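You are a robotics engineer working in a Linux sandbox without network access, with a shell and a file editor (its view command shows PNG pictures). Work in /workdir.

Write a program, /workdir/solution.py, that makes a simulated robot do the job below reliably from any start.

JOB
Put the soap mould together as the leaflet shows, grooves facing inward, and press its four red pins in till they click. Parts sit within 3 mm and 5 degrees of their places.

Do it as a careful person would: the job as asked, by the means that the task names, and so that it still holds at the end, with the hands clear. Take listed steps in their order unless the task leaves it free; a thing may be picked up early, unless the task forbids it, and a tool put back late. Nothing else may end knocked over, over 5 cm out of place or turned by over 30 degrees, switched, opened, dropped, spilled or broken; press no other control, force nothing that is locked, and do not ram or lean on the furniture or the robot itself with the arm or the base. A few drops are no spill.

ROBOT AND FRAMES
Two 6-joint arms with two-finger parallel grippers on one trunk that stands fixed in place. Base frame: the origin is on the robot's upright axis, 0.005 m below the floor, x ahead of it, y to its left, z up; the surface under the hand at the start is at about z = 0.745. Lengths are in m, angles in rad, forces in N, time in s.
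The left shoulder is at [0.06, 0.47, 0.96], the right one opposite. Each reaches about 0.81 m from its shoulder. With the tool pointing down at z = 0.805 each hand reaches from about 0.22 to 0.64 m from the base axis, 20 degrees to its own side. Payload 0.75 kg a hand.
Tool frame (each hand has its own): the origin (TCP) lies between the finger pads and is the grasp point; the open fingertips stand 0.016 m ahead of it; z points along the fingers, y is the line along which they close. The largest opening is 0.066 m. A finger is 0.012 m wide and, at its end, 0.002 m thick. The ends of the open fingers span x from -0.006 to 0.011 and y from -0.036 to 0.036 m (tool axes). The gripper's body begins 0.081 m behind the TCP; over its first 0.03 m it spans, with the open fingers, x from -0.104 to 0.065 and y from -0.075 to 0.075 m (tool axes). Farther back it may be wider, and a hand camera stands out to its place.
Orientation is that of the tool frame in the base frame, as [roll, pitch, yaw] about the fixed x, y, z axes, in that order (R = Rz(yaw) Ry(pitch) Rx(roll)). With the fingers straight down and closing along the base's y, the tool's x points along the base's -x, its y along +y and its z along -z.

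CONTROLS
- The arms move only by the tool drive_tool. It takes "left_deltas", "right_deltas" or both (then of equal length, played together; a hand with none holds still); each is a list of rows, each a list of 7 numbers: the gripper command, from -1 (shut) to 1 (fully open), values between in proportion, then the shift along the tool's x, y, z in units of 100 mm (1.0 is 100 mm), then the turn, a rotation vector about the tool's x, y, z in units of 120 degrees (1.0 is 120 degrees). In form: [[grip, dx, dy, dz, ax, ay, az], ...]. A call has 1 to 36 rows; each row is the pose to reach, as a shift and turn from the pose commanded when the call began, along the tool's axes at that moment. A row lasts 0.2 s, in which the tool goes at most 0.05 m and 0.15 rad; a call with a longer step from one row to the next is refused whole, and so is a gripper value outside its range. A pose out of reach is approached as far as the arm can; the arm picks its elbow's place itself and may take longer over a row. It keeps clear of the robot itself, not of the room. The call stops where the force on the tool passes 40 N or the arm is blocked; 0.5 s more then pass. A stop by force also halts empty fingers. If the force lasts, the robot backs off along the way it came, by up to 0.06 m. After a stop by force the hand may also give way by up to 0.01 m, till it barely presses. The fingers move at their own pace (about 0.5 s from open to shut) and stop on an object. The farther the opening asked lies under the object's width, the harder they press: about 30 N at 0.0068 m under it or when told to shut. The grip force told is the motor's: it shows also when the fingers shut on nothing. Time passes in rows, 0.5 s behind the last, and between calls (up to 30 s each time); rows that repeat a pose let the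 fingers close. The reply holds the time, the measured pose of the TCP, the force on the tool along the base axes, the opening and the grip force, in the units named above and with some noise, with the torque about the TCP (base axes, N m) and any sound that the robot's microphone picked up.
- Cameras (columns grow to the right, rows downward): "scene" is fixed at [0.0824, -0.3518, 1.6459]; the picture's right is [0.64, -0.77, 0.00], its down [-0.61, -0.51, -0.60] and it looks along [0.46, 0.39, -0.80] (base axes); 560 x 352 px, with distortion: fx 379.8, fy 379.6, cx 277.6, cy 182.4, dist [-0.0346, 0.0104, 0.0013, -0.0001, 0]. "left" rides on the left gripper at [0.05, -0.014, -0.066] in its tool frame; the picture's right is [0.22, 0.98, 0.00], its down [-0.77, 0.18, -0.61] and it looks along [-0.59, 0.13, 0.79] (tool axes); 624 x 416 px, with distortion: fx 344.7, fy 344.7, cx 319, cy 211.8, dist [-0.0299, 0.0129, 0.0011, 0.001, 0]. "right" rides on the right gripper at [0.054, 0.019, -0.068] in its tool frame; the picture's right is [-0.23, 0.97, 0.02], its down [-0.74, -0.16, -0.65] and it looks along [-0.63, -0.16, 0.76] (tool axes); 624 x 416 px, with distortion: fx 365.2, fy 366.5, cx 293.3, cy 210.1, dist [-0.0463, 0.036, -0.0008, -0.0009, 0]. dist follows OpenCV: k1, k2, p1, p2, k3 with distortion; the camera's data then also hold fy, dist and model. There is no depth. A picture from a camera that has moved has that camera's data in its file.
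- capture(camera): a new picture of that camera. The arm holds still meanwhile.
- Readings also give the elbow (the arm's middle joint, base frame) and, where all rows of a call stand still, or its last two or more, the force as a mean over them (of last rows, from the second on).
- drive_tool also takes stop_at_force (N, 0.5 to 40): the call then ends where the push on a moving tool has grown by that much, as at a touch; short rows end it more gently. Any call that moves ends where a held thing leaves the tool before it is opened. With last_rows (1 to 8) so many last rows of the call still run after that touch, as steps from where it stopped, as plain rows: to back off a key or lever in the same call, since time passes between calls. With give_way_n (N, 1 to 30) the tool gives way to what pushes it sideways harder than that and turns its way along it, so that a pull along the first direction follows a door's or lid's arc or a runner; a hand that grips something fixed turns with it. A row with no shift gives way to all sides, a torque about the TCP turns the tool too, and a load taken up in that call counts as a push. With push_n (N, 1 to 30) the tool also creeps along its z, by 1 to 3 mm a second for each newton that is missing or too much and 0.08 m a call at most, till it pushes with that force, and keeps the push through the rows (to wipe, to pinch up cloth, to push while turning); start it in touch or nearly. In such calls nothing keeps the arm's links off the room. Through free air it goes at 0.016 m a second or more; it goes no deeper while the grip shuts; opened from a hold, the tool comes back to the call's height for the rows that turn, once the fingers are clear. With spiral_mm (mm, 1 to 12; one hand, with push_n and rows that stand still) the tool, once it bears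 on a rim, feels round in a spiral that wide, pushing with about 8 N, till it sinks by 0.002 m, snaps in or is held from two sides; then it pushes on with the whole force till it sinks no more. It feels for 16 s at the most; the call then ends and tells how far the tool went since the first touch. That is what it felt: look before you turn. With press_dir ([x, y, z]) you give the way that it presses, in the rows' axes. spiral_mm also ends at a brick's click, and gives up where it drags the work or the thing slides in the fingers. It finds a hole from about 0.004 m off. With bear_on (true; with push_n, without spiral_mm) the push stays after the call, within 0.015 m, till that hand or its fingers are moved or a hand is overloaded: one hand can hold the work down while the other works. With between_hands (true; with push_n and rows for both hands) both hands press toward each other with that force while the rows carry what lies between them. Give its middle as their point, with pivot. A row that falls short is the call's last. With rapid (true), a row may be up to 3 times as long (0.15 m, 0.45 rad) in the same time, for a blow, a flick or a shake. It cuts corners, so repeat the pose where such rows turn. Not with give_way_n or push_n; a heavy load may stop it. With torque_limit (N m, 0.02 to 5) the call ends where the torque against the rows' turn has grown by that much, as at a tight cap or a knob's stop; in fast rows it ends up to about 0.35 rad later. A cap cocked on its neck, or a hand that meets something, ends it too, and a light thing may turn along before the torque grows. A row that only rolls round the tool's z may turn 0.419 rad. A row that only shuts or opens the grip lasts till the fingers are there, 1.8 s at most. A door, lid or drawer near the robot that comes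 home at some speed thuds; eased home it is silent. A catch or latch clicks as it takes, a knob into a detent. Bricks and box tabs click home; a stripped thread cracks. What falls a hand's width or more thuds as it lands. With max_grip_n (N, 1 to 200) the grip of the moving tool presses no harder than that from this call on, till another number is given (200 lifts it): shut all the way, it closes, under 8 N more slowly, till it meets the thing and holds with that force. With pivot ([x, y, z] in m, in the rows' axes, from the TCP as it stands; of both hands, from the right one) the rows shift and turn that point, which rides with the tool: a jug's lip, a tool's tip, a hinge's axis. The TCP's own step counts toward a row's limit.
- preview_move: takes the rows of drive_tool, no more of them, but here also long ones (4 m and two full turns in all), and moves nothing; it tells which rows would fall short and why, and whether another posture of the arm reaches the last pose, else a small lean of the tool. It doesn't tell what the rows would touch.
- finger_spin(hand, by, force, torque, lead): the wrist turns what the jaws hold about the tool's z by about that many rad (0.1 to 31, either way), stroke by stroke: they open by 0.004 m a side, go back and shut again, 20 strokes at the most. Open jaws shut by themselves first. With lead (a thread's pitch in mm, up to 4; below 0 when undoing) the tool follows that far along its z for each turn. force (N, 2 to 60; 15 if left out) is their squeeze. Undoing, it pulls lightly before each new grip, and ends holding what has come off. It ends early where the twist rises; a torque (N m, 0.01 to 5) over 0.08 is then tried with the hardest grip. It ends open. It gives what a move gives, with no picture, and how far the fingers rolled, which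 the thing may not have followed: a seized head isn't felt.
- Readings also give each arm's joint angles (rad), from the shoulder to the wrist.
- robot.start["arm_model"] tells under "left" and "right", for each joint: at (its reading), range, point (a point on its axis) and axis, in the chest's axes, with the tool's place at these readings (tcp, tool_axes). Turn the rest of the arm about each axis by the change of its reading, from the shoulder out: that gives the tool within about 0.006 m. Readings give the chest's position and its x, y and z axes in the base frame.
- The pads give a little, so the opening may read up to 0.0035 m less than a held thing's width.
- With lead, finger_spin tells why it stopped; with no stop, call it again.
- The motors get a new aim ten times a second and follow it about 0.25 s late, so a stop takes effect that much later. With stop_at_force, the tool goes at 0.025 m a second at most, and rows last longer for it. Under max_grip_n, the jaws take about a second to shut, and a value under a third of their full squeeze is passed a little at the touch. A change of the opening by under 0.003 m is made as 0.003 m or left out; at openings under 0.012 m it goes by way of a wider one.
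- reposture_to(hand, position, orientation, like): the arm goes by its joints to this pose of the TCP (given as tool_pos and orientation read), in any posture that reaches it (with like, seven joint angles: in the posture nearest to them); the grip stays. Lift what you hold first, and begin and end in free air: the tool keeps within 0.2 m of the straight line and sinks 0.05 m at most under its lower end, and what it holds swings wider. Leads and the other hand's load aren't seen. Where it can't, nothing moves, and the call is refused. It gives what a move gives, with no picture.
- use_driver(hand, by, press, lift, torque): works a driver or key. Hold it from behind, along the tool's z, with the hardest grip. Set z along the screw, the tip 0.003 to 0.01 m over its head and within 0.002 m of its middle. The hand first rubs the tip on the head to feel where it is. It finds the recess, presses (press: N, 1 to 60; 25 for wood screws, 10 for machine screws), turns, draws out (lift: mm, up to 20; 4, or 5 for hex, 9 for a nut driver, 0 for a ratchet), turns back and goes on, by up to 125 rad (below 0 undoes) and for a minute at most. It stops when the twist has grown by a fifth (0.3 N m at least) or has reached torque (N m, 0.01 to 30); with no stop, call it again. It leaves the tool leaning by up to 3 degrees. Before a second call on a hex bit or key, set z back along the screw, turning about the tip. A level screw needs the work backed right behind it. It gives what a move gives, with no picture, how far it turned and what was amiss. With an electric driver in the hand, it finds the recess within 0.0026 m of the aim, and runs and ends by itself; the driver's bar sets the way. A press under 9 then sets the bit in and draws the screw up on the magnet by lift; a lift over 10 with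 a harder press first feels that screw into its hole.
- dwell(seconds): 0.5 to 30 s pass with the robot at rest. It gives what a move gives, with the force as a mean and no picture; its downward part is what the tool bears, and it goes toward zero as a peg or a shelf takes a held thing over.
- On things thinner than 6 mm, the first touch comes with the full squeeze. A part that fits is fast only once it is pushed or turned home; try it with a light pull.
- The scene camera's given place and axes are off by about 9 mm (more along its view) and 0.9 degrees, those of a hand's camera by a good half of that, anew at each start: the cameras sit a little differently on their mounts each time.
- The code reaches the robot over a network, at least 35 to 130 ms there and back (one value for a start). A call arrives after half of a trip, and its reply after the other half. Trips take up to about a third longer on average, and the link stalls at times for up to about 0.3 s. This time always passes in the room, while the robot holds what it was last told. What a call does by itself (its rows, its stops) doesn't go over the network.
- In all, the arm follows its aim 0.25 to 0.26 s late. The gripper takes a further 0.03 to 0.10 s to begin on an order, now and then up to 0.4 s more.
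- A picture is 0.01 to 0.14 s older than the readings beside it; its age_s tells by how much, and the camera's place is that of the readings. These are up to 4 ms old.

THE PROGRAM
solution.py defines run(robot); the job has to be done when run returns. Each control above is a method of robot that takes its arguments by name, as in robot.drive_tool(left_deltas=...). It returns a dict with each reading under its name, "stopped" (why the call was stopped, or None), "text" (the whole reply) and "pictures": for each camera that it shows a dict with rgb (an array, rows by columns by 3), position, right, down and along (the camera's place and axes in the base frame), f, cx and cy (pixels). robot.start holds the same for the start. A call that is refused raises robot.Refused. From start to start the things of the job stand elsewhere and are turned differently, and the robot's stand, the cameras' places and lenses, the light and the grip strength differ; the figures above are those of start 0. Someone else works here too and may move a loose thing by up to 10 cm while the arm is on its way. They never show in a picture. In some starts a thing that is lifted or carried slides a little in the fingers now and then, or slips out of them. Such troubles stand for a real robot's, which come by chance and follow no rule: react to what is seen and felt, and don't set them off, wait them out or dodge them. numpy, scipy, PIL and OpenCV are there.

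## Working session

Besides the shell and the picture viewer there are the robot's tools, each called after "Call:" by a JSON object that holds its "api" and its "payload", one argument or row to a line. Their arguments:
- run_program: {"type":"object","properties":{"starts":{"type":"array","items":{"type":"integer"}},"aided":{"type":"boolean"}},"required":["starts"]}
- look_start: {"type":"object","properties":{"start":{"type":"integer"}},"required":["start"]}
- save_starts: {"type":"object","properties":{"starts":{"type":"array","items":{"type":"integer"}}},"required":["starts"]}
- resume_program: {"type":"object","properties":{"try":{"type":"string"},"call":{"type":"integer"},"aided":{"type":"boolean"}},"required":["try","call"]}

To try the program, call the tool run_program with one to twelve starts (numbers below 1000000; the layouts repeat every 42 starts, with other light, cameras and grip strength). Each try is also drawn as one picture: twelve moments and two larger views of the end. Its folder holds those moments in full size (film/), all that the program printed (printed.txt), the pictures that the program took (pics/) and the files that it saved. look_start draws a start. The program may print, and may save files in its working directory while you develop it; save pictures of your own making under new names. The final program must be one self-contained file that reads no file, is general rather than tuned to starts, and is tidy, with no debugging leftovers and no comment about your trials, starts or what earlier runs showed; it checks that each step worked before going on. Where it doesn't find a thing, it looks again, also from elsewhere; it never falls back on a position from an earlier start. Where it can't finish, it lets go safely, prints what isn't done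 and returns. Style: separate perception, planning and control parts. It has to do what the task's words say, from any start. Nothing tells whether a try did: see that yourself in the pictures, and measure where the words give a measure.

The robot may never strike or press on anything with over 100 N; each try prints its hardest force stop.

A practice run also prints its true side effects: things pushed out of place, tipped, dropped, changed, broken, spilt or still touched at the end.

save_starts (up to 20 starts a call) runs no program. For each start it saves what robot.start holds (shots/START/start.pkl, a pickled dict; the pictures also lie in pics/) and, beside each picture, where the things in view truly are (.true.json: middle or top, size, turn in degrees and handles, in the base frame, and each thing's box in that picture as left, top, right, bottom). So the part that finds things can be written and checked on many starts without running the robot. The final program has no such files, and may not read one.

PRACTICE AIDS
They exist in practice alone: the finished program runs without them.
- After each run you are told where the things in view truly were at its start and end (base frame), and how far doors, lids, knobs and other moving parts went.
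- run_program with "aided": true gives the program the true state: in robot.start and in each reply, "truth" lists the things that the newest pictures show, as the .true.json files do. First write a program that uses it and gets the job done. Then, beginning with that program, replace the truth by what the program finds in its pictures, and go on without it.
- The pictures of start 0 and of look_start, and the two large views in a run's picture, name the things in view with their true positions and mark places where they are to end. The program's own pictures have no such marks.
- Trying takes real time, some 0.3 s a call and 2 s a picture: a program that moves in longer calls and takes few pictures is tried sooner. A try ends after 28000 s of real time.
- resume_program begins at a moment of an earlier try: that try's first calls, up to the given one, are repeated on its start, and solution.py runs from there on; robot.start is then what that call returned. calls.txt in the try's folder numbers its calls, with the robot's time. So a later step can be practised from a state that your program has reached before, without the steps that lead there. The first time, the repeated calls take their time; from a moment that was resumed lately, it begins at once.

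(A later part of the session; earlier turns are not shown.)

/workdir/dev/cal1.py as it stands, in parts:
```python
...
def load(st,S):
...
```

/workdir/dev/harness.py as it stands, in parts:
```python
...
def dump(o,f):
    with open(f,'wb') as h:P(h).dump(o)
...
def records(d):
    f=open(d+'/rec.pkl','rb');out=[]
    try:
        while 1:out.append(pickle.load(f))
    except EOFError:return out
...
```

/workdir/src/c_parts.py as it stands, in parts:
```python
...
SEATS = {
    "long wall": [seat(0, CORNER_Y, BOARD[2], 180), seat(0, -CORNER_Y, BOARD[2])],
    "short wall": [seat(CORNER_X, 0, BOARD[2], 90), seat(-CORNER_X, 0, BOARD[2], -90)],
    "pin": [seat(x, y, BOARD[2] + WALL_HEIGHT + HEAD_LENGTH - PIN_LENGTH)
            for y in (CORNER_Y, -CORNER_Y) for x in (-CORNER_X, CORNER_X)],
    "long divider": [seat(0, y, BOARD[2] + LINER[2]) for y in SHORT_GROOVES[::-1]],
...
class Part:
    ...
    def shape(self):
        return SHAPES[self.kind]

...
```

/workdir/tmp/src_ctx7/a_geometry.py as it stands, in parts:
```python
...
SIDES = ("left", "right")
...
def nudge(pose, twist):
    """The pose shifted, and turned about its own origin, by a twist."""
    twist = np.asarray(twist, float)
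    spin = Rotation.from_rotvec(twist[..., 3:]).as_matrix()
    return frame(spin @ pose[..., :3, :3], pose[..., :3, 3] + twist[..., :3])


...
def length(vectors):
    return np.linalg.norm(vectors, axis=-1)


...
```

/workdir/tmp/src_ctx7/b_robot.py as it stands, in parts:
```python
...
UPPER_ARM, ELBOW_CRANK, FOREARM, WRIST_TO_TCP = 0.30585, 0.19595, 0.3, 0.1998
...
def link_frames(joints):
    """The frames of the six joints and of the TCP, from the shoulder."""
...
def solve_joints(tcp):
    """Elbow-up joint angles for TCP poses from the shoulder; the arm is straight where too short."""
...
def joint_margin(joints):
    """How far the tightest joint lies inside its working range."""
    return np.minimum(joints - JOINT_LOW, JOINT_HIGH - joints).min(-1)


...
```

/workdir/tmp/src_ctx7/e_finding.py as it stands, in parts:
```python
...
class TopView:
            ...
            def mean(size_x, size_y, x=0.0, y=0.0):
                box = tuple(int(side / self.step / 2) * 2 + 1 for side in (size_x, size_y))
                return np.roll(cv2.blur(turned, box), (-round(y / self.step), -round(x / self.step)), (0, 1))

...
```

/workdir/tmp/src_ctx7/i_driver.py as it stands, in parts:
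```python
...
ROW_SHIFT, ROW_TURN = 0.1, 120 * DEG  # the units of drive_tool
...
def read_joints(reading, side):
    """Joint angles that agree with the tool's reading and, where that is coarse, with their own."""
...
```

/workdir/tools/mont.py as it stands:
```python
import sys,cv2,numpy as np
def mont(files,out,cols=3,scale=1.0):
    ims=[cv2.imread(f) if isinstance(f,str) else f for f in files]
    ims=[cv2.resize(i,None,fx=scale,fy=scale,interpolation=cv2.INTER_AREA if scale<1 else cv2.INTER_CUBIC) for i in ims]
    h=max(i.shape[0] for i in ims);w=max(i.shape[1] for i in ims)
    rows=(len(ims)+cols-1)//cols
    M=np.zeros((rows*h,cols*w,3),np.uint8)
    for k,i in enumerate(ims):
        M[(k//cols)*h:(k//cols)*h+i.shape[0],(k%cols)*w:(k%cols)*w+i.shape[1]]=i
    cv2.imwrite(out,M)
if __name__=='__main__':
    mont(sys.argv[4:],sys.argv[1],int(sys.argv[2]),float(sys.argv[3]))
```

```bash
cd /workdir && cat > dev/jm.py <<'E'
# jm.py RUN side from to : joint moves
exec(open('/workdir/dev/load.py').read())
d,side,a,b=sys.argv[1:5];prev=None
for c,n,kw,r in records('runs/'+d):
    if n!='drive_tool' or side+'_deltas' not in kw:continue
    q=read_joints(r,side)
    if int(a)<=c<=int(b):
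        row=np.array(kw[side+'_deltas'][-1][1:])*([.1]*3+[ROW_TURN]*3)
        P=link_frames(prev)[-1];dq=solve_joints(P@nudge(np.eye(4),row))-prev
        if c==int(a) or first:print('q',q,joint_margin(q).round(2));first=0
        f=lambda v:' '.join(f'{x:4.0f}' for x in v)
        print(c,'T' if row[3:].any() else ' ',f(dq*1e3),'|',f((q-prev)*1e3),'|',f((P[:3,:3]@row[:3])*1e4),'|',f((link_frames(q)[-1]-P)[:3,3]*1e4),[l[:90] for l in r['text'].split('\n') if 'joints allow' in l or 'so far' in l] or '')
    else:first=1
    prev=q
E
export OPENBLAS_NUM_THREADS=1; python dev/jm.py 026_start9 left 384 432; python dev/jm.py 026_start4 right 926 950
```

```text
q [-0.74  0.96  0.8   0.2   1.19  2.6 ] 0.24
384     -0   12  -19   -0    7    1 |   -0   12   -6    0    4   -1 |   12  -15  -12 |   -6    6  -55 ["left joints allow a turn about the tool's z of: [0.349, -5.585]"]
385      0    2   20    2  -22   -4 |    0    1    9    1  -21   -4 |   -6   10  -70 |   15  -12  -24 ["left joints allow a turn about the tool's z of: [0.349, -5.585]"]
386    -11    5  -16    1   13  -10 |   -2    1    0    2    5   -7 |  -35  -57   17 |  -14    2  -10 ["left joints allow a turn about the tool's z of: [0.349, -5.585]"]
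389     -2    3    1    1   -4   -3 |   -2    6    0    0    2   -3 |   -5   -8  -21 |  -15   -0  -37 ["left joints allow a turn about the tool's z of: [0.349, -5.585]"]
390     -0    2  -13   -1   11    2 |   -1   -0   -3    1    4   -0 |    6   -7   28 |   -1   -2   11 ["left joints allow a turn about the tool's z of: [0.349, -5.585]"]
391      1    4  -12   -1    8    3 |    0    9  -25   -1   16   -0 |   11   -3   11 |   16  -12   21 ["left joints allow a turn about the tool's z of: [0.349, -5.585]"]
392      1    1   -4   -0    3    2 |   -0    0   -2   -0    2    0 |    5    2    8 |    0   -1    3 ["left joints allow a turn about the tool's z of: [0.349, -5.585]"]
393     -0   -2   -2   -0    4    1 |   -0   -0   -4   -1    6    1 |   -1   -1   17 |   -2    1   13 ["left joints allow a turn about the tool's z of: [0.349, -5.585]"]
394      1    9   -4    0   -6   -1 |   -0   14  -16    0   -0   -0 |    8   -3  -44 |   15  -16  -32 ["left joints allow a turn about the tool's z of: [0.349, -5.585]"]
395     -1   -7    8    0   -1   -2 |   -0   -0    1   -0   -1   -0 |  -12   -0   19 |   -0   -1    0 ["left joints allow a turn about the tool's z of: [0.349, -5.585]"]
396      1   -2   -0   -0    2    1 |   -0    0    1   -0   -0   -0 |    3    5   10 |   -2    1   -4 ["left joints allow a turn about the tool's z of: [0.349, -5.585]"]
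397     -1    2    2    0   -3   -2 |   -0    0    3   -1   -4   -0 |   -4   -4  -14 |   -2   -2  -10 ["left joints allow a turn about the tool's z of: [0.349, -5.585]"]
398     -0   -1    3    0   -2   -1 |   -1   -0    8    1   -6    1 |   -2    0   -4 |   -9    2  -24 ["left joints allow a turn about the tool's z of: [0.349, -5.585]"]
401     -0    4  -28   -2   23    5 |   -1    1  -18   -0   24   -1 |   13  -12   59 |   -4    3   46 ["left joints allow a turn about the tool's z of: [0.349, -5.585]"]
404     11   -7   16   -1  -11    9 |    2   -1    1   -4   -8    9 |   33   55   -9 |   14   -4    6 ["left joints allow a turn about the tool's z of: [0.349, -5.585]"]
405      2   -4    1   -1    3    2 |   -0    0   -0    1    0   -1 |    4   10   22 |    0   -0   -1 ["left joints allow a turn about the tool's z of: [0.349, -5.585]"]
406      2    2    0   -0   -3    1 |    1    1   -0   -1   -0    2 |    8    7  -13 |    3    5   -5 ["left joints allow a turn about the tool's z of: [0.349, -5.585]"]
407     -6   -1   -2    1    4   -6 |    1   -0    0   -1    2    1 |  -24  -27   13 |   -3    4   -1 ["left joints allow a turn about the tool's z of: [0.349, -5.585]"]
408     -2    4   -1    1   -2   -2 |   -0    0   -0    0   -2   -0 |   -4  -10  -20 |    3   -3    0 ["left joints allow a turn about the tool's z of: [0.349, -5.585]"]
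409      7   -2    9   -1   -8    6 |    0   -1   13    0  -11   -0 |   24   36  -14 |   -6    6  -32 ["left joints allow a turn about the tool's z of: [0.349, -5.585]"]
410     -6    1   11    2  -10   -9 |   -0    0    6    1   -9    0 |  -28  -22  -36 |    1    0  -19 ["left joints allow a turn about the tool's z of: [0.349, -5.585]"]
411     -1    3    4    1   -6   -3 |   -0    0    1    1   -2   -1 |   -6   -5  -25 |    2   -1   -1 ["left joints allow a turn about the tool's z of: [0.349, -5.585]"]
412      7    3    3   -1   -7    6 |    1    0   -1   -0   -3   -0 |   28   31  -26 |   10    1    1 ["left joints allow a turn about the tool's z of: [0.349, -5.585]"]
413      0    1   -0    0   -1    0 |    0   -0    1    1   -2   -0 |    2    1   -8 |    3   -1   -0 ["left joints allow a turn about the tool's z of: [0.349, -5.585]"]
414     -8    2    0    2   -1   -8 |   -0    0    2    0   -3   -0 |  -29  -33  -12 |    1   -1   -4 ["left joints allow a turn about the tool's z of: [0.349, -5.585]"]
417      6    7  -39   -4   30   14 |   -0   -0  -19   -1   27    2 |   44   11   76 |   -4    4   55 ["left joints allow a turn about the tool's z of: [0.349, -5.585]"]
420     -5    5   -4    1    0   -6 |   -0    4   -8   -0    1    0 |  -17  -26  -16 |    8   -8    1 ["left joints allow a turn about the tool's z of: [0.349, -5.585]"]
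421      4  -13   12   -1    0    5 |    0    0    0    0    0    0 |    6   29   41 |    0    0    0 ["left joints allow a turn about the tool's z of: [0.349, -5.585]"]
422     -1    1   -1    0    0   -1 |    0   -0    0   -0    0   -0 |   -2   -4   -1 |   -1    1   -1 ["left joints allow a turn about the tool's z of: [0.349, -5.585]"]
423     -2    1   -0    0   -1   -2 |    0    0    0    0    0    0 |   -7   -9   -8 |    0    0    0 ["left joints allow a turn about the tool's z of: [0.349, -5.585]"]
424     -2    1   -1    0    0   -3 |   -0    0    3   -0   -3   -0 |   -9  -11   -4 |   -3   -0  -10 ["left joints allow a turn about the tool's z of: [0.349, -5.585]"]
425     -0   -1   10    1   -9   -2 |   -0   -0    6    1   -7    0 |   -5    3  -24 |   -1   -0  -15 ["left joints allow a turn about the tool's z of: [0.349, -5.585]"]
426     -0    2    6    1   -8   -2 |    0    0    2   -0   -6    0 |   -3    0  -32 |    4   -3   -7 ["left joints allow a turn about the tool's z of: [0.349, -5.585]"]
427      7    0    4   -1   -5    7 |    0   -0    0   -0   -2    0 |   26   32  -12 |    3   -2    1 ["left joints allow a turn about the tool's z of: [0.349, -5.585]"]
428     -5    1   -3    1    3   -5 |   -0    0    5    1   -5   -1 |  -19  -25    4 |   -5    2  -18 ["left joints allow a turn about the tool's z of: [0.349, -5.585]"]
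429      6   -2   10   -1   -8    5 |    0    0   -0   -1   -1    0 |   20   33  -14 |    1   -1   -0 ["left joints allow a turn about the tool's z of: [0.349, -5.585]"]
430      1    3   -1   -0   -2    1 |    2   -0    0   -0   -5    1 |    7    4  -16 |   13    1    1 ["left joints allow a turn about the tool's z of: [0.349, -5.585]"]
q [ 0.74  1.07  0.58 -0.02  1.54  0.91] 0.1
927 T   -2   -9    4    4    2    4 |   -0    0   10    1   -3    2 |    0   -4   41 |  -13   -9  -31 ["right joints allow a turn about the tool's z of: [2.094, -3.84]"]
928 T    0  -13   -3   -2    2    1 |   -0   -5    4    1    1   -0 |   17   10   84 |   -5   -1   18 ["right joints allow a turn about the tool's z of: [2.094, -3.84]"]
929 T    0   -9   -3   -3   -7    1 |    1   -8   -8   -2    2   -0 |   29   17   63 |   19   17   72 ["right joints allow a turn about the tool's z of: [2.094, -3.84]"]
930 T    0    2   20   -1   -5    2 |   -1   -0    7   -2   -9    8 |  -25  -25  -69 |    7   -6  -22 ["right joints allow a turn about the tool's z of: [2.094, -3.84]"]
931 T   -0   -5    4    8    2  -13 |    1   -1   10    4    5   -6 |  -16    7   18 |  -30  -12  -22 ["right joints allow a turn about the tool's z of: [2.094, -3.84]"]
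934      0   16   10   -0  -26    1 |   -1   -2    6    2  -22   -0 |    6    6 -126 |   25   22   -5 ["right joints allow a turn about the tool's z of: [2.094, -3.84]"]
935      1   -4   11    0   -7    1 |   -0   -6   13    0  -11    0 |   -8    1  -12 |    0   -1   -3 ["right joints allow a turn about the tool's z of: [2.094, -3.84]"]
936     -2   -4   13   -0   -9   -2 |    0   -1    2   -2   -2    0 |    3  -13  -17 |    2    1   -1 ["right joints allow a turn about the tool's z of: [2.094, -3.84]"]
937      1    3    7    0  -10    1 |    0   -2    7   -2  -10   -1 |   -4    4  -39 |    5    1  -12 ["right joints allow a turn about the tool's z of: [2.094, -3.84]"]
938      0   -0    7   -0   -7    0 |    0    0   11    2  -11    0 |   -2   -1  -19 |   -7   -0  -35 ["right joints allow a turn about the tool's z of: [2.094, -3.84]"]
941     -0   -9   17   -0   -9   -0 |    0   -0    8    0   -7    0 |   -7  -10    0 |   -4   -2  -22 ["right joints allow a turn about the tool's z of: [2.094, -3.84]"]
944      3   12  -31    0   19    2 |   -0   -0   -5    1   10   -0 |    2   24   22 |   -6   -3   19 ["right joints allow a turn about the tool's z of: [2.094, -3.84]"]
947      1   -8    3    0    5    1 |    1    0   -1    1    6    0 |   -7   -2   40 |  -12   -3    1 ["right joints allow a turn about the tool's z of: [2.094, -3.84]"]
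948     -6   -1   25   -0  -24   -5 |    0   -2   18   -0  -21    1 |   15  -31  -70 |    3    2  -40 ["right joints allow a turn about the tool's z of: [2.094, -3.84]"]
949      1   -1    7    0   -6    1 |   -0    0    5   -1   -6   -1 |   -4    1  -16 |    2   -2  -16 ["right joints allow a turn about the tool's z of: [2.094, -3.84]"]
```

```bash
cd /workdir && cat > dev/moves.py <<'E'
# collects all drive calls into tmp/moves.pkl
exec(open('/workdir/dev/load.py').read())
out=[]
for d in sorted(glob.glob('runs/02[4-9]_*')+glob.glob('runs/0[3-9]?_*')):
    R=records(d);tags={}
    for l in open(d+'/notes.txt'):
        w=l.split()
        if w and w[0].isdigit():tags.setdefault(int(w[0]),[]).append(w[2])
    for side in SIDES:
        prev=None;seq=[]
        for c,n,kw,r in R:
            if n!='drive_tool':continue
            if side+'_deltas' not in kw:continue
            q=read_joints(r,side)
            if prev is not None:
                rows=np.array(kw[side+'_deltas'])[:,1:]*([.1]*3+[ROW_TURN]*3)
                P=link_frames(prev)[-1];dq=solve_joints(P@nudge(np.eye(4),rows[-1]))-prev
                seq.append(dict(c=c,rows=rows,q0=prev,q=q,dq=dq,turn=rows[:,3:].any(),tags=tags.get(c,[]),F=np.r_[r[side+'_ft_force'],r[side+'_wrist_torque']],t=r['time'],stopped=r['stopped']))
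            prev=q
        out.append((d,side,seq))
pickle.dump(out,open('tmp/moves.pkl','wb'))
E
cat > tmp/a.py <<'E'
exec(open('/workdir/dev/load.py').read())
M=pickle.load(open('tmp/moves.pkl','rb'));X=[]
for d,side,seq in M:
    for a,b in zip(seq,seq[1:]):
        if b['turn'] or not({'guide','settle'}&set(b['tags'])):continue
        ma,mb=a['q']-a['q0'],b['q']-b['q0']
        ok=(ma*b['dq']>0)&(abs(ma)>.003)&(abs(b['dq'])>.002)
        X.append(np.r_[b['q'][2]-ELBOW_CRANK,np.where(ok,mb-b['dq'],np.nan)*1e3,b['dq']*1e3,length(b['rows'][-1,:3])*1e3,a['turn'],b['c']-a['c'],'settle' in b['tags']])
X=np.array(X);print(len(X))
rs=lambda v:1.48*np.nanmedian(abs(v-np.nanmedian(v,0)),0)
for t in (0,1):
  for lo,hi in ((.3,.6),(.6,.8),(.8,1.),(1.,1.3),(1.3,3)):
    s=X[(X[:,0]>lo)&(X[:,0]<hi)&(X[:,14]==t)]
    print(t,lo,hi,len(s),np.isfinite(s[:,1:7]).sum(0),rs(s[:,1:7]),np.nanmedian(s[:,1:7]*np.sign(s[:,7:13]),0))
s=X[np.isfinite(X[:,[2,3,5]]).all(1)&(X[:,14]==0)];print(len(s),np.corrcoef(s[:,[2,3,5]].T))
E
python tmp/../dev/moves.py && python tmp/a.py 2>&1 | grep -v Warn
```

```text
  rs=lambda v:1.48*np.nanmedian(abs(v-np.nanmedian(v,0)),0)
  print(t,lo,hi,len(s),np.isfinite(s[:,1:7]).sum(0),rs(s[:,1:7]),np.nanmedian(s[:,1:7]*np.sign(s[:,7:13]),0))
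3401
0 0.3 0.6 509 [  0  43 120  17 130  35] [ nan 3.64 6.94 1.46 4.42 2.13] [  nan -1.07 -1.02  0.37  0.41 -0.07]
0 0.6 0.8 760 [  6 121 197  63 279  97] [2.16 2.67 4.16 1.91 2.54 1.75] [ 0.07 -0.24 -0.84 -0.26 -0.17 -0.46]
0 0.8 1.0 411 [  2  82  63  32 139  66] [0.3  2.5  2.64 2.49 2.03 2.51] [ 0.21 -0.7  -0.35 -0.91 -0.47 -0.5 ]
0 1.0 1.3 561 [ 10 119  86  73 159 111] [0.83 1.78 3.09 1.9  1.8  1.98] [-0.35 -0.35 -0.38  0.46  0.    0.  ]
0 1.3 3 290 [ 8 43 36 59 50 69] [1.91 2.17 2.51 2.98 1.81 3.23] [-0.33 -0.22 -0.57  0.32 -0.32 -0.53]
1 0.3 0.6 128 [ 3 29 34 10 37 24] [0.83 5.34 7.3  2.46 3.8  1.93] [ 0.98  0.45 -1.75  0.72 -1.03  0.06]
1 0.6 0.8 209 [17 36 31 28 48 53] [0.91 2.86 4.8  3.15 3.36 2.48] [-0.21  0.49  0.7   0.07  0.2  -0.12]
1 0.8 1.0 130 [16 43 32 17 37 37] [1.71 2.02 3.71 2.88 1.6  2.86] [ 0.17  0.91 -0.04  0.3  -0.28 -0.24]
1 1.0 1.3 194 [30 65 59 39 68 72] [1.14 2.34 4.52 1.77 3.1  2.77] [-0.22  0.67  0.83 -0.3  -0.39 -0.31]
1 1.3 3 192 [48 94 65 84 90 98] [1.37 2.34 3.13 3.09 2.54 3.77] [-0.37  0.48  0.51 -0.62 -0.28 -0.31]
54 [[ 1.   -0.77  0.6 ]
 [-0.77  1.   -0.8 ]
 [ 0.6  -0.8   1.  ]]
```

```bash
cd /workdir; cat > tmp/a.py <<'E'
exec(open('/workdir/dev/load.py').read())
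M=pickle.load(open('tmp/moves.pkl','rb'));X=[]
U=np.array([.1]*3+[ROW_TURN]*3)
for d,side,seq in M:
    for a,b in zip(seq,seq[1:]):
        if not({'guide','settle'}&set(b['tags'])):continue
        ma,mb=a['q']-a['q0'],b['q']-b['q0']
        ok=(ma*b['dq']>0)&(abs(ma)>.003)&(abs(b['dq'])>.002)
        if not ok.any():continue
        r=b['rows'][-1];P=link_frames(b['q0'])[-1]
        alt=[solve_joints(P@nudge(np.eye(4),np.round(r/U/g)*g*U))-b['q0']-b['dq'] for g in (.01,.005,.02,1/128,1/127.5,2/255,.002)]
        X.append((b['turn'],np.where(ok,mb-b['dq'],np.nan),np.array(alt)))
for t in (0,1):
    R=np.array([x[1] for x in X if x[0]==t]);A=np.array([x[2] for x in X if x[0]==t])
    for k in range(A.shape[1]):print(t,k,np.array([np.corrcoef(R[np.isfinite(R[:,j]),j].clip(-.015,.015),A[np.isfinite(R[:,j]),k,j])[0,1] for j in range(6)]))
E
python tmp/a.py
```

```text
0 0 [-0.04 -0.07 -0.08 -0.01 -0.03 -0.03]
0 1 [-0.03  0.05  0.01  0.12 -0.01  0.08]
0 2 [-0.05 -0.01 -0.08 -0.02 -0.09 -0.04]
0 3 [-0.1  -0.05 -0.05 -0.05  0.02 -0.1 ]
0 4 [ 0.04 -0.02 -0.06 -0.03  0.04 -0.08]
0 5 [ 0.04 -0.02 -0.06 -0.03  0.04 -0.08]
0 6 [ 0.16 -0.06 -0.07 -0.13 -0.06 -0.1 ]
1 0 [ 0.    0.06  0.03 -0.04 -0.02 -0.08]
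1 1 [-0.1   0.07  0.07 -0.04  0.03 -0.13]
1 2 [ 0.08  0.    0.03 -0.07  0.01  0.11]
1 3 [ 0.01  0.04  0.03 -0.17 -0.04 -0.14]
1 4 [-0.    0.02  0.04 -0.17 -0.03 -0.13]
1 5 [-0.    0.02  0.04 -0.17 -0.03 -0.13]
1 6 [ 0.04 -0.05  0.04  0.07  0.04  0.08]
```

```bash
cd /workdir && cat > dev/fits.py <<'E'
exec(open('/workdir/dev/load.py').read())
import re
M=pickle.load(open('tmp/moves.pkl','rb'));X=[]
for d,side,seq in M:
    if not re.search(sys.argv[1],d):continue
    Q={m['c']:m['q'] for m in seq};cur=None
    for l in open(d+'/notes.txt'):
        w=l.split()
        if len(w)<3 or not w[0].isdigit():continue
        c=int(w[0])
        if w[2] in('ROUTE','SETBACK','FINISH'):
            if cur and cur['q']:X.append(cur)
            cur=None
            if ' fit '+side[0].upper() in l:cur=dict(kind=l.split(' fit')[0].split(maxsplit=4)[4],q=[],n=0,lat=[],d=d,c=c,tr=0)
        elif cur:
            if w[2]=='CAUGHT':cur['n']+=1
            if w[2] in('guide','settle') and c in Q:cur['q'].append(Q[c])
            if w[2]=='guide':
                v=np.array(l.split('[')[1].split(']')[0].split(),float).reshape(-1,3);cur['lat'].append(length(v.mean(0)[:2]))
for kind in SEATS:
  for lo,hi in ((.3,.55),(.55,.7),(.7,.9),(.9,1.2),(1.2,3)):
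    s=[x for x in X if x['kind']==kind and lo<np.median(x['q'],0)[2]-ELBOW_CRANK<hi]
    if s:print(f"{kind:14} {lo} {hi} n={len(s):2} trims {np.median([len(x['q']) for x in s]):3.0f} lat {np.median(sum([x['lat'] for x in s],[]) or [0]):.2f} caught",*[x['n'] for x in s])
E
python dev/fits.py 02; sed -n 1,200p src/h_routes.py | grep -n -A32 "^def place_costs\|^def posture_cost\|^def reach_cost" | head -90; grep -n -A14 "^def strain\|^def posture" src/*.py | head -40
```

```text
long wall      0.3 0.55 n= 3 trims  30 lat 1.00 caught 0 0 0
long wall      0.55 0.7 n=10 trims  20 lat 1.27 caught 0 0 0 0 0 0 0 0 0 0
long wall      0.7 0.9 n=17 trims  18 lat 1.00 caught 0 0 0 0 0 0 0 0 0 0 0 0 0 0 0 0 0
long wall      0.9 1.2 n= 7 trims   8 lat 0.66 caught 0 0 0 0 0 0 0
long wall      1.2 3 n= 1 trims   7 lat 0.00 caught 0
short wall     0.3 0.55 n= 4 trims  70 lat 1.45 caught 2 2 2 9
short wall     0.55 0.7 n= 4 trims  22 lat 1.06 caught 1 0 0 7
short wall     0.7 0.9 n= 5 trims  34 lat 0.72 caught 0 6 0 0 0
short wall     0.9 1.2 n= 8 trims  16 lat 0.64 caught 20 0 0 0 0 20 0 0
short wall     1.2 3 n=10 trims  42 lat 0.74 caught 0 12 5 0 0 0 4 1 2 0
pin            0.55 0.7 n= 4 trims  21 lat 1.38 caught 0 0 0 0
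pin            0.7 0.9 n=15 trims  10 lat 0.79 caught 0 0 0 0 0 0 0 0 0 0 0 0 0 0 0
pin            0.9 1.2 n=19 trims   7 lat 0.81 caught 1 0 0 0 0 0 0 0 0 0 0 2 1 0 0 0 0 0 0
pin            1.2 3 n=18 trims  10 lat 1.08 caught 0 0 0 1 0 0 0 0 0 0 0 0 0 0 0 1 0 0
long divider   0.3 0.55 n= 3 trims  29 lat 1.76 caught 1 0 3
long divider   0.55 0.7 n= 7 trims  19 lat 1.61 caught 0 0 0 0 0 0 0
long divider   0.7 0.9 n= 9 trims  23 lat 1.20 caught 0 1 1 2 0 0 3 1 0
long divider   0.9 1.2 n= 3 trims   9 lat 0.00 caught 0 0 0
long divider   1.2 3 n= 2 trims  18 lat 0.00 caught 1 1
short divider  0.3 0.55 n= 6 trims  36 lat 1.25 caught 2 0 3 0 3 3
short divider  0.55 0.7 n= 7 trims  19 lat 0.59 caught 0 2 0 2 0 0 0
short divider  0.7 0.9 n= 7 trims  22 lat 1.07 caught 1 0 0 0 1 0 0
short divider  0.9 1.2 n= 5 trims  13 lat 0.72 caught 0 2 0 0 0
short divider  1.2 3 n= 8 trims  10 lat 0.78 caught 0 0 0 2 1 0 1 0
63:def reach_costs(arm, tools, margin):
64-    """Costs of the postures for these tool poses and for hovering over them."""
65-    costs = [shortage(joint_margin(arm.solve(shift(z=z) @ tools)), 0.35, margin) for z in (0, HOVER + 0.03)]
66-    return 1.5 * np.maximum(*costs)
67-
68-
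69-def body_costs(bench, arm, tools, least, ignore=()):
70-    centres, radii = arm.balls(arm.solve(tools))
71-    body = slice(2 * len(FINGER_BALLS), None)
72-    return shortage(bench.clearance(centres[:, body], radii[body], ignore), 0.022, least)
73-
74-
75-def lowest_tip(tools, openings):
76-    """The height of the lowest corner of the fingertips."""
77-    _, half_width, _, thickness = FINGER[0]
78-    up = tools[..., 2, :]
79-    return (up[..., 3] + FINGERTIP * up[..., 2] - half_width * np.abs(up[..., 0])
80-            - (openings / 2 + thickness) * np.abs(up[..., 1]))
81-
82-
83-def finger_room(bench, tools, openings, ignore, levels=FINGER_LEVELS):
84-    """How far the fingers stay from the things near them as they come straight down to these poses."""
85-    points = finger_points(0, levels).reshape(-1, 3)
86-    outward = np.outer(np.repeat([0.5, -0.5], len(points) // 2), [0, 1, 0])
87-    points = apply(tools, points + openings[:, None, None] * outward)
88-    points = np.concatenate([points + [0, 0, z] for z in (0, 0.008, 0.02, 0.035)], 1)
89-    return bench.clearance(points, 0, ignore, table=False)
90-
91-
92-def pick_variants(part):
93-    """The poses, from where a part rests, into which the closing fingers may turn it; and their costs."""
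94-    if part.kind == "pin":
95-        swivels, leans = np.vstack([grid([0], (0, -15, 15, -28, 28, -40, 40)),
--
146:def place_costs(bench, arm, part, index, grasps, margin=0.1):
147-    """Costs (variants x grasps) of setting a part into a seat."""
148-    variants, extra = seat_variants(part)
149-    proud = shift(z=0.006 * (part.kind == "pin"))
150-    tools = ((proud @ bench.seat_pose(part.kind, index) @ variants)[:, None] @ grasps.poses).reshape(-1, 4, 4)
151-    costs = np.where(tools[:, 2, 2] < -0.35, np.repeat(extra, len(grasps.poses)) + 1 + tools[:, 2, 2], np.inf)
152-    if (left := np.isfinite(costs)).any():
153-        costs[left] += reach_costs(arm, tools[left], margin)
154-    if (left := np.isfinite(costs)).any():
155-        costs[left] += body_costs(bench, arm, tools[left], 0.06 * margin)
156-    if (left := np.isfinite(costs)).any():
157-        openings = np.tile(grasps.widths, len(variants))[left] + 0.012
158-        costs[left] += shortage(finger_room(bench, tools[left], openings, [part]), 0.008, 0.035 * margin)
159-    return costs.reshape(len(variants), -1)
160-
161-
162-def plan_press(bench, pin):
163-    """The arm, and its pose, with the edge of its shut fingertips on a pin's head."""
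164-    azimuth, tilt, flip = grid(np.arange(0, 360, 15), np.arange(8, 62, 4), (0, 180)).T * DEG
165-    tools = (shift(*pin.top) @ turn("z", azimuth) @ turn("y", np.pi - tilt)
166-             @ shift(-FINGER[0, 1], 0, -FINGERTIP) @ turn("z", flip))
167-    home = shift(z=-bench.misses(pin)[0, 2]) @ tools
168-    costs = np.array([reach_costs(arm, tools, 0.08) + body_costs(bench, arm, home, 0.004, [pin])
169-                      + 2 * tilt ** 2 + bench.whim(len(tools)) for arm in bench.arms])
170-    if not np.isfinite(costs.min()):
171-        raise Setback("no hand reaches the pin's head")
172-    hand, k = np.unravel_index(costs.argmin(), costs.shape)
173-    return bench.arms[hand], tools[k]
174-
175-
176-def meeting_poses(bench, part):
177-    """Poses between the arms at which a part may change hands."""
178-    angles = grid(np.arange(0, 360, 30), (-90, -45, 0, 45, 90), np.arange(0, 360, 45)) * DEG
```

```bash
cd /workdir && sed -n 1,62p src/h_routes.py; sed -n 92,145p src/h_routes.py; sed -n 176,390p src/h_routes.py
```

```text
# ==================================================================================================
# Planning: grasps, and the route of a part from the table to its seat
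# ==================================================================================================

HOVER = 0.06  # how far over a grasp or a seat the straight moves begin
HAND_OVER_COST, PUT_DOWN_COST = 4.0, 4.5
LEANS = np.array([0, 4, 7, 10, 13]) * DEG  # a long wall let go at such a lean settles upright
SHAFT_HOLDS = 32, 22  # where a pin may be taken by its shaft, in mm from its point
FINGER_LEVELS = np.array([16, 12, 8, 4, 0, -5, -10, -16, -23, -32, -42, -52]) * MM


@dataclass
class Grasps:
    """Ways to hold a part: the TCP's poses in the part's frame, the widths gripped, and costs."""
    poses: np.ndarray
    widths: np.ndarray
    costs: np.ndarray

    def __getitem__(self, index):
        return Grasps(self.poses[index], self.widths[index], self.costs[index])


def bar_grasps(part):
    """Grasps over any long edge or face of a wall or divider, tilted along its length."""
    size_x, size_y, size_z = part.size
    places = span(size_x / 2 - (0.032 if "wall" in part.kind else 0.014), 0.014)
    tilts = -41, -35, -27, -15, 0, 15, 27, 35, 41
    across = grid(places, tilts, (0, 180), [0], (0.021, 0.014), [size_y], [size_z])
    below = grid(span(0.04, 0.04), (-50, -25, 0, 25, 50), (0, 180), [180], [0.015], [size_y], [size_z])
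    flat = grid(span(0.04, 0.04), (-20, 0, 20), (0, 180), (-90, 90), [min(size_y, 0.011)], [size_z], [size_y])
    place, tilt, flip, roll, depth, width, height = np.vstack([across, below, flat]).T
    poses = (shift(place, 0, size_z / 2) @ turn("x", roll * DEG) @ shift(z=height / 2 - depth)
             @ turn("y", np.pi + tilt * DEG) @ turn("z", flip * DEG) @ shift(z=-FINGERTIP))
    lever = 0.055 if "wall" in part.kind else 0.06
    return Grasps(poses, width, (place / lever) ** 2 + (tilt / 50) ** 2 + 0.7 * (depth < 0.02))


def pin_grasps(part):
    """Grasps on the head, which serve to set the pin, and on the shaft, which serve to pass it on."""
    heights = np.array([PIN_LENGTH - HEAD_LENGTH / 2, *SHAFT_HOLDS]) * MM * part.scale
    height, tilt, flip, roll = grid(heights, (0, 25, 40, 48, 54, 60, 72, 85, 100, 115, 130), (0, 180),
                                    (0, 90, 180, 270)).T
    head = height == heights[0]
    poses = (shift(z=height) @ turn("z", roll * DEG) @ turn("y", np.pi + tilt * DEG) @ turn("z", flip * DEG)
             @ shift(z=np.where(head, 0.005, 0.0035) - FINGERTIP))
    return Grasps(poses, 2 * np.where(head, HEAD_RADIUS, PIN_RADIUS) * MM * part.scale, 1.0 * ~head)


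def grasps_of(part):
    return pin_grasps(part) if part.kind == "pin" else bar_grasps(part)


def grasp_of(arm):
    """The grasp by which an arm holds its load."""
    return Grasps(inverse(arm.hold)[None], np.array([arm.opening + 0.002]), np.zeros(1))


def shortage(value, enough, least):
    """A cost that grows to 1 as a value falls from enough to the least that will do."""
    return np.where(value < least, np.inf, (np.maximum(enough - value, 0) / (enough - least)) ** 2)


def pick_variants(part):
    """The poses, from where a part rests, into which the closing fingers may turn it; and their costs."""
    if part.kind == "pin":
        swivels, leans = np.vstack([grid([0], (0, -15, 15, -28, 28, -40, 40)),
                                    grid((-20, 20, -35, 35), (0, -12, 12))]).T * DEG
        pivot = inverse(part.pose) @ shift(*apply(part.pose, [0, 0, np.mean(SHAFT_HOLDS) * MM]))
        rolls = turn("z", np.arctan2(part.pose[2, 1], part.pose[2, 0]) + leans)
        return pivot @ turn("z", swivels) @ inverse(pivot) @ rolls, 4 * np.abs(leans) + 15 * np.abs(swivels)
    leans = np.array([0, -8, 8, -15, 15, -22, 22] if "wall" in part.kind else [0, -4, 4, -8, 8]) * DEG
    pivot = shift(z=part.size[2] / 2) @ shift(*0.008 * part.pose[2, :3])
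    return pivot @ turn("x", leans) @ inverse(pivot), 2 * (leans != 0) + (leans / (8 * DEG)) ** 2


def pick_openings(bench, part, tools, widths):
    """For each grasp, the opening that best clears the part and its neighbours, and a cost."""
    margins, costs = np.array([0.007, 0.005, 0.0035, 0.0025]), []
    if part.kind == "pin":  # only its shaft swivels surely
        skew = np.abs(tools[:, :3, 1] @ part.pose[:3, 2])
        barred, widths = (skew > 0.1) & (widths > 0.01), widths + 0.026 * skew
    else:
        barred, widths = False, widths + 0.012 * np.abs(tools[:, 2, 1])
    for margin in margins:
        tips = finger_room(bench, tools, widths + 2 * margin, [part], FINGER_LEVELS[:1])
        flanks = finger_room(bench, tools, widths + 2 * margin, [part])
        costs.append(3 * shortage(margin, 0.007, 0.002) + 4 * shortage(tips, 0.006, 0)
                     + 6 * shortage(flanks, 0.004, -0.003 if part.kind == "pin" else -0.009))
    return widths + 2 * margins[np.argmin(costs, 0)], np.where(barred, np.inf, np.min(costs, 0))


def pick_costs(bench, arm, part, grasps):
    """Costs (variants x grasps) of picking a part up; a variant is tried only where it may be better."""
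    variants, extras = pick_variants(part)
    table = np.full((len(variants), len(grasps.poses)), np.inf)
    for k, (variant, extra) in enumerate(zip(variants, extras)):
        tools = part.pose @ variant @ grasps.poses
        costs = extra + reach_costs(arm, tools, 0.1) + shortage(-np.abs(tools[:, 2, 1]), -0.1, -0.75)
        costs += 3 * shortage(lowest_tip(tools, grasps.widths + 0.008) - bench.table, 0.001, -0.0045)
        if (left := costs < table.min(0)).any():
            costs[left] += body_costs(bench, arm, tools[left], 0.005)
        if (left := costs < table.min(0)).any():
            table[k, left] = costs[left] + pick_openings(bench, part, tools[left], grasps.widths[left])[1]
    return table


def seat_variants(part):
    """The poses, from its seat, in which a part may be let go; and their costs."""
    if part.kind == "long wall":
        edge = shift(y=part.size[1] / 2)
        off_liner = shift(y=-(0.1 + LINER[2] * np.tan(LEANS)) * MM)
        return off_liner @ edge @ turn("x", -LEANS) @ inverse(edge), (LEANS > 0) + (LEANS / (8 * DEG)) ** 2
    steps = {"short wall": 1, "pin": 24}.get(part.kind, 2)
    return turn("z", np.arange(steps) * 2 * np.pi / steps), np.zeros(steps)


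def meeting_poses(bench, part):
    """Poses between the arms at which a part may change hands."""
    angles = grid(np.arange(0, 360, 30), (-90, -45, 0, 45, 90), np.arange(0, 360, 45)) * DEG
    angles = angles[(np.abs(angles[:, 1]) < 1) | (angles[:, 2] == 0)]
    attitudes = turn("z", angles[:, 0]) @ turn("y", angles[:, 1]) @ turn("x", angles[:, 2])
    places = shift(*grid([0.38], (-0.07, 0.07), [bench.table + 0.17]).T)
    return (places[:, None] @ attitudes @ shift(z=-part.size[2] / 2)).reshape(-1, 4, 4)


def meeting_costs(bench, arm, grasps, poses):
    """Costs (grasps x poses) of holding a part at meeting poses, and of drawing back from them."""
    tools = poses @ grasps.poses[:, None]
    costs = np.where(tools[..., 2, 2] < 0.15, 1 + tools[..., 2, 2], np.inf)
    for back in (0, HOVER):
        left = np.isfinite(costs)
        costs[left] += shortage(joint_margin(arm.solve(tools[left] @ shift(z=-back))), 0.5, 0.2)
    hand, left = arm.hand_balls(0.04), np.isfinite(costs)
    lowest = (apply(tools[left], hand[:, :3])[..., 2] - hand[:, 3]).min(1)
    costs[left] += shortage(lowest - bench.table, 0.12, 0.06)
    return costs


def hand_over_costs(bench, part, giver, given, taken):
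    """Costs (given x taken grasps) of passing a part to the other hand."""
    poses, hands, ease = meeting_poses(bench, part), [], []
    for arm, grasps in ((giver, given), (bench.other(giver), taken)):
        balls = np.array([arm.hand_balls(width + 0.014) for width in grasps.widths])
        hands.append((apply(grasps.poses, balls[..., :3]), balls[0, :, 3]))
        ease.append(meeting_costs(bench, arm, grasps, poses))
    gaps = np.array([gap_between((centres, hands[0][1]), hands[1]) for centres in hands[0][0]])
    best = np.array([(row + ease[1]).min(1) for row in ease[0]])
    return HAND_OVER_COST + 2 * shortage(gaps, 0.03, 0.008) + 0.3 * best


def plan_meeting(bench, giver, grasp):
    """The pose at which the giver is to hold its load out for the other hand to take it by a grasp."""
    taker, poses = bench.other(giver), meeting_poses(bench, giver.load)
    held = grasp_of(giver)
    costs = meeting_costs(bench, giver, held, poses)[0] + meeting_costs(bench, taker, grasp[None], poses)[0]
    giving, taking = giver.solve(poses @ held.poses), taker.solve(poses @ grasp.poses)
    costs += 0.15 * (travel(giver.joints, giving) + travel(taker.joints, taking)) + 0.5 * (1 - poses[:, 2, 2])
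    for k in np.argsort(costs)[:np.isfinite(costs).sum()]:
        balls = giver.balls(giving[k]), taker.balls(taking[k], grasp.widths + 0.014)
        free = min(bench.clearance(*giver.balls(giving[k], loaded=True)), bench.clearance(*balls[1]))
        if gap_between(*balls) > 0.004 and free > ELBOW_ROOM:
            return poses[k]
    raise Setback("the hands find no place to meet")


def resting_places(bench, part):
    """Poses in which a part may be put down on a free part of the table, and their costs."""
    x, y, yaw = grid(np.arange(0.26, 0.68, 0.05), np.arange(-0.42, 0.6, 0.06), np.arange(0, 360, 30)).T
    poses, balls = shift(x, y, bench.table) @ turn("z", yaw * DEG), part.balls()
    if part.kind == "pin":
        poses = poses @ shift(z=PIN_RADIUS * MM) @ turn("y", np.pi / 2 - PIN_SLOPE)
    gaps = bench.clearance(apply(poses, balls[:, :3]), balls[:, 3], table=False)
    insets = np.array([min(map(bench.inset, marks)) for marks in apply(poses, part.marks)])
    costs = 3 * shortage(gaps, 0.08, 0.025) + 3 * shortage(insets, 0.1, 0.04) + bench.whim(len(poses))
    best = np.argsort(costs)[:400]
    return poses[best], costs[best] + PUT_DOWN_COST


def table_costs(bench, arm, tools, widths):
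    """Costs of holding a part by these tool poses while it rests on a free part of the table."""
    costs = 3 * shortage(lowest_tip(tools, widths + 0.008) - bench.table, 0.001, -0.003)
    costs += shortage(-tools[..., 2, 2], 0.7, 0.4)
    left = np.isfinite(costs)
    costs[left] += reach_costs(arm, tools[left], 0.1)
    return costs


def plan_put_down(bench, arm, poses, costs):
    """The cost and the tool's pose for putting its load down at the best of some resting places."""
    part, rolls = arm.load, np.arange(0, 360, 15 if arm.load.kind == "pin" else 90) * DEG
    if part.kind == "pin":
        variants, extra = turn("z", rolls), 0
    else:
        heights = np.abs(turn("x", rolls)[:, 2, :3]) @ part.size / 2
        variants = shift(z=heights) @ turn("x", rolls) @ shift(z=-heights[0])
        extra = 30 * (rolls != 0) + 60 * ("divider" in part.kind)
    tools = poses[:, None] @ variants @ inverse(arm.hold)
    costs = costs[:, None] + extra + table_costs(bench, arm, tools, arm.opening)
    if (left := np.isfinite(costs)).any():
        costs[left] += body_costs(bench, arm, tools[left], 0.005)
    return costs.min(), tools.reshape(-1, 4, 4)[costs.argmin()]


def plan_lay_aside(bench, arm):
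    """The tool's pose for putting down a load that is not wanted now."""
    cost, tool = plan_put_down(bench, arm, *resting_places(bench, arm.load))
    if not np.isfinite(cost):
        raise Setback(f"there is no room to put the {arm.load.kind} down")
    return tool


@dataclass
class Step:
    """The next thing to do with a part, and the cost of its whole route to a seat."""
    cost: float
    target: object  # a grasp, a pose of the tool or the index of a seat
    action: str
    arm: Arm
    part: Part


class Router:
    """Plans by which hands, grasps and halts on the table the parts of one kind go to their seats."""

    def __init__(self, bench, kind):
        self.bench, self.sample = bench, Part(kind, np.eye(4), bench.base.scale)
        grasps, (left, right) = grasps_of(self.sample), bench.arms
        self.grasps = {arm: grasps[arm.clears(self.sample, grasps.poses)] for arm in bench.arms}
        passes = hand_over_costs(bench, self.sample, left, self.grasps[left], self.grasps[right])
        self.passes = {left: passes, right: passes.T}

    def onward(self, index, places, handling):
        """The costs of going on to a seat: from each hand's grasps, and from each resting place."""
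        bench, held, own = self.bench, {}, {}
        for arm, grasps in self.grasps.items():
            own[arm] = grasps.costs + 2 * bench.whim(len(grasps.costs))
            held[arm] = own[arm] + place_costs(bench, arm, self.sample, index, grasps).min(0)
        for arm in bench.arms * 3:
            resting = places + np.min([(handling[each] + held[each]).min(1) for each in bench.arms], 0)
            passed = (self.passes[arm] + held[bench.other(arm)]).min(1)
            halted = np.inf if "divider" in self.sample.kind else (handling[arm] + resting[:, None]).min(0)
            held[arm] = np.minimum(held[arm], own[arm] + np.minimum(passed, halted))
        return held, resting

    def steps_in_hand(self, arm, index, held, poses, resting):
        bench, part, other = self.bench, arm.load, self.bench.other(arm)
        passed = hand_over_costs(bench, part, arm, grasp_of(arm), self.grasps[other])[0] + held[other]
        fitted = place_costs(bench, arm, part, index, grasp_of(arm), 0.03).min()
        return [Step(fitted + 2 * arm.failures ** 2, index, "fit", arm, part),
                Step(passed.min() + arm.failures ** 2, self.grasps[other][passed.argmin()], "hand over", arm, part),
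                Step(*plan_put_down(bench, arm, poses, resting), "put down", arm, part)]

    def next_step(self, seats):
        """Shares the parts out among the open seats, and gives the step to begin with."""
        bench, kind, table = self.bench, self.sample.kind, []
        poses, places = resting_places(bench, self.sample)
        handling = {arm: table_costs(bench, arm, poses[:, None] @ grasps.poses, grasps.widths)
                    for arm, grasps in self.grasps.items()}
        onward = [self.onward(index, places, handling) for index in seats]
        for arm in [arm for arm in bench.arms if arm.load]:
            table.append([self.steps_in_hand(arm, index, held, poses, resting)
                          for index, (held, resting) in zip(seats, onward)])
        for part in [part for part in bench.loose if part.kind == kind]:
            picks = {arm: pick_costs(bench, arm, part, grasps).min(0) for arm, grasps in self.grasps.items()}
            totals = [{arm: picks[arm] + held[arm] for arm in picks} for held, _ in onward]
            table.append([[Step(costs.min(), self.grasps[arm][costs.argmin()], "pick", arm, part)
                           for arm, costs in total.items()] for total in totals])
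        table = [[min(steps, key=lambda step: step.cost) for steps in row] for row in table]
        costs = np.reshape([[min(step.cost, 999) for step in row] for row in table], (-1, len(seats)))
        note(" costs", costs)  #DBG
        ranked = [(table[j][k].action == "pick", k * ("long" in kind), costs[j, k], j, k)
                  for j, k in zip(*linear_sum_assignment(costs)) if costs[j, k] < 999]
        if not ranked or min(ranked)[0] and any(arm.load for arm in bench.arms):
            raise Setback(f"there is no way to put in a {kind}")
        *_, j, k = min(ranked)
        return table[j][k]


# ==================================================================================================
# Planning: drawing the base a few centimetres nearer where its far side is hard to reach
# ==================================================================================================

DRAW_COST = 3.0
DRAW_LIMIT = 0.04  # how far the base's middle may end from where it stood
FRICTION_RADIUS = 0.15  # the distance from the base's middle at which the table's friction acts


def far_side_cost(bench):
    wall = Part("long wall", np.eye(4), bench.base.scale)
    grasps = grasps_of(wall)
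    usable = [(arm, grasps[arm.clears(wall, grasps.poses)]) for arm in bench.arms]
    return min((place_costs(bench, arm, wall, 0, own) + own.costs).min() for arm, own in usable)


def drawn(base, hook, distance):
    """The base's pose after a point on it has been drawn some way toward the robot."""
    lever = np.array([-hook[1], hook[0]]) / FRICTION_RADIUS
    slide = np.linalg.solve(np.eye(2) + np.outer(lever, lever), [0, -distance])
    return base.pose @ shift(*slide) @ turn("z", lever @ slide / FRICTION_RADIUS)


def plan_hook(bench, arm, hook):
    """The tool's pose, and its cost, with the shut fingertips on the board just behind the liner."""
    azimuth, tilt, roll = grid(np.arange(-90, 91, 15), np.arange(15, 60, 5), np.arange(0, 360, 15)).T * DEG
    tools = turn("z", azimuth) @ turn("y", np.pi - tilt) @ turn("z", roll) @ shift(z=-FINGERTIP)
    tools = shift(*apply(bench.base.pose, hook + [0, 0.014, 0])) @ shift(z=-lowest_tip(tools, 0)) @ tools
    costs = reach_costs(arm, tools, 0.1) + body_costs(bench, arm, tools, 0.008)
    costs += 8 * (tools[:, :3, 2] @ bench.base.pose[:3, 1]) ** 2
    return tools[costs.argmin()], costs.min()


def plan_draw(bench):
    """The arm, its pose, the point on the liner's far edge and the distance to draw it; or None."""
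    base, pose = bench.base, bench.base.pose
    best, least = None, far_side_cost(bench)
    gaps = np.array([part.gap_to(base) for part in bench.loose])
    note("far side", least)  #DBG
    for along in span(0.09, 0.03) if least > DRAW_COST else ():
        hook = np.array([along, LINER[1] / 2 * MM, BOARD[2] * MM]) * base.scale
        tool, strain, arm = min(((*plan_hook(bench, arm, hook), arm) for arm in bench.arms), key=lambda plan: plan[1])
        for distance in np.arange(0.012, 0.06, 0.007):
            base.pose = drawn(base, hook, distance)
            stray = offset(base.pose, bench.home)
            if length(stray[:2]) < DRAW_LIMIT and abs(stray[5]) < 20 * DEG:
                crowding = np.minimum(gaps, 0.012) - [part.gap_to(base) for part in bench.loose]
                cost = DRAW_COST + 0.2 * strain + far_side_cost(bench) + (crowding.max(initial=0) / 0.008) ** 2
                if cost < least:
                    best, least = (arm, tool, hook, distance), cost
            base.pose = pose
    note("draw", least, *((best[0].side, best[1][:3, 2], best[2] / MM, best[3] / MM) if best else ()))  #DBG
    return best
```

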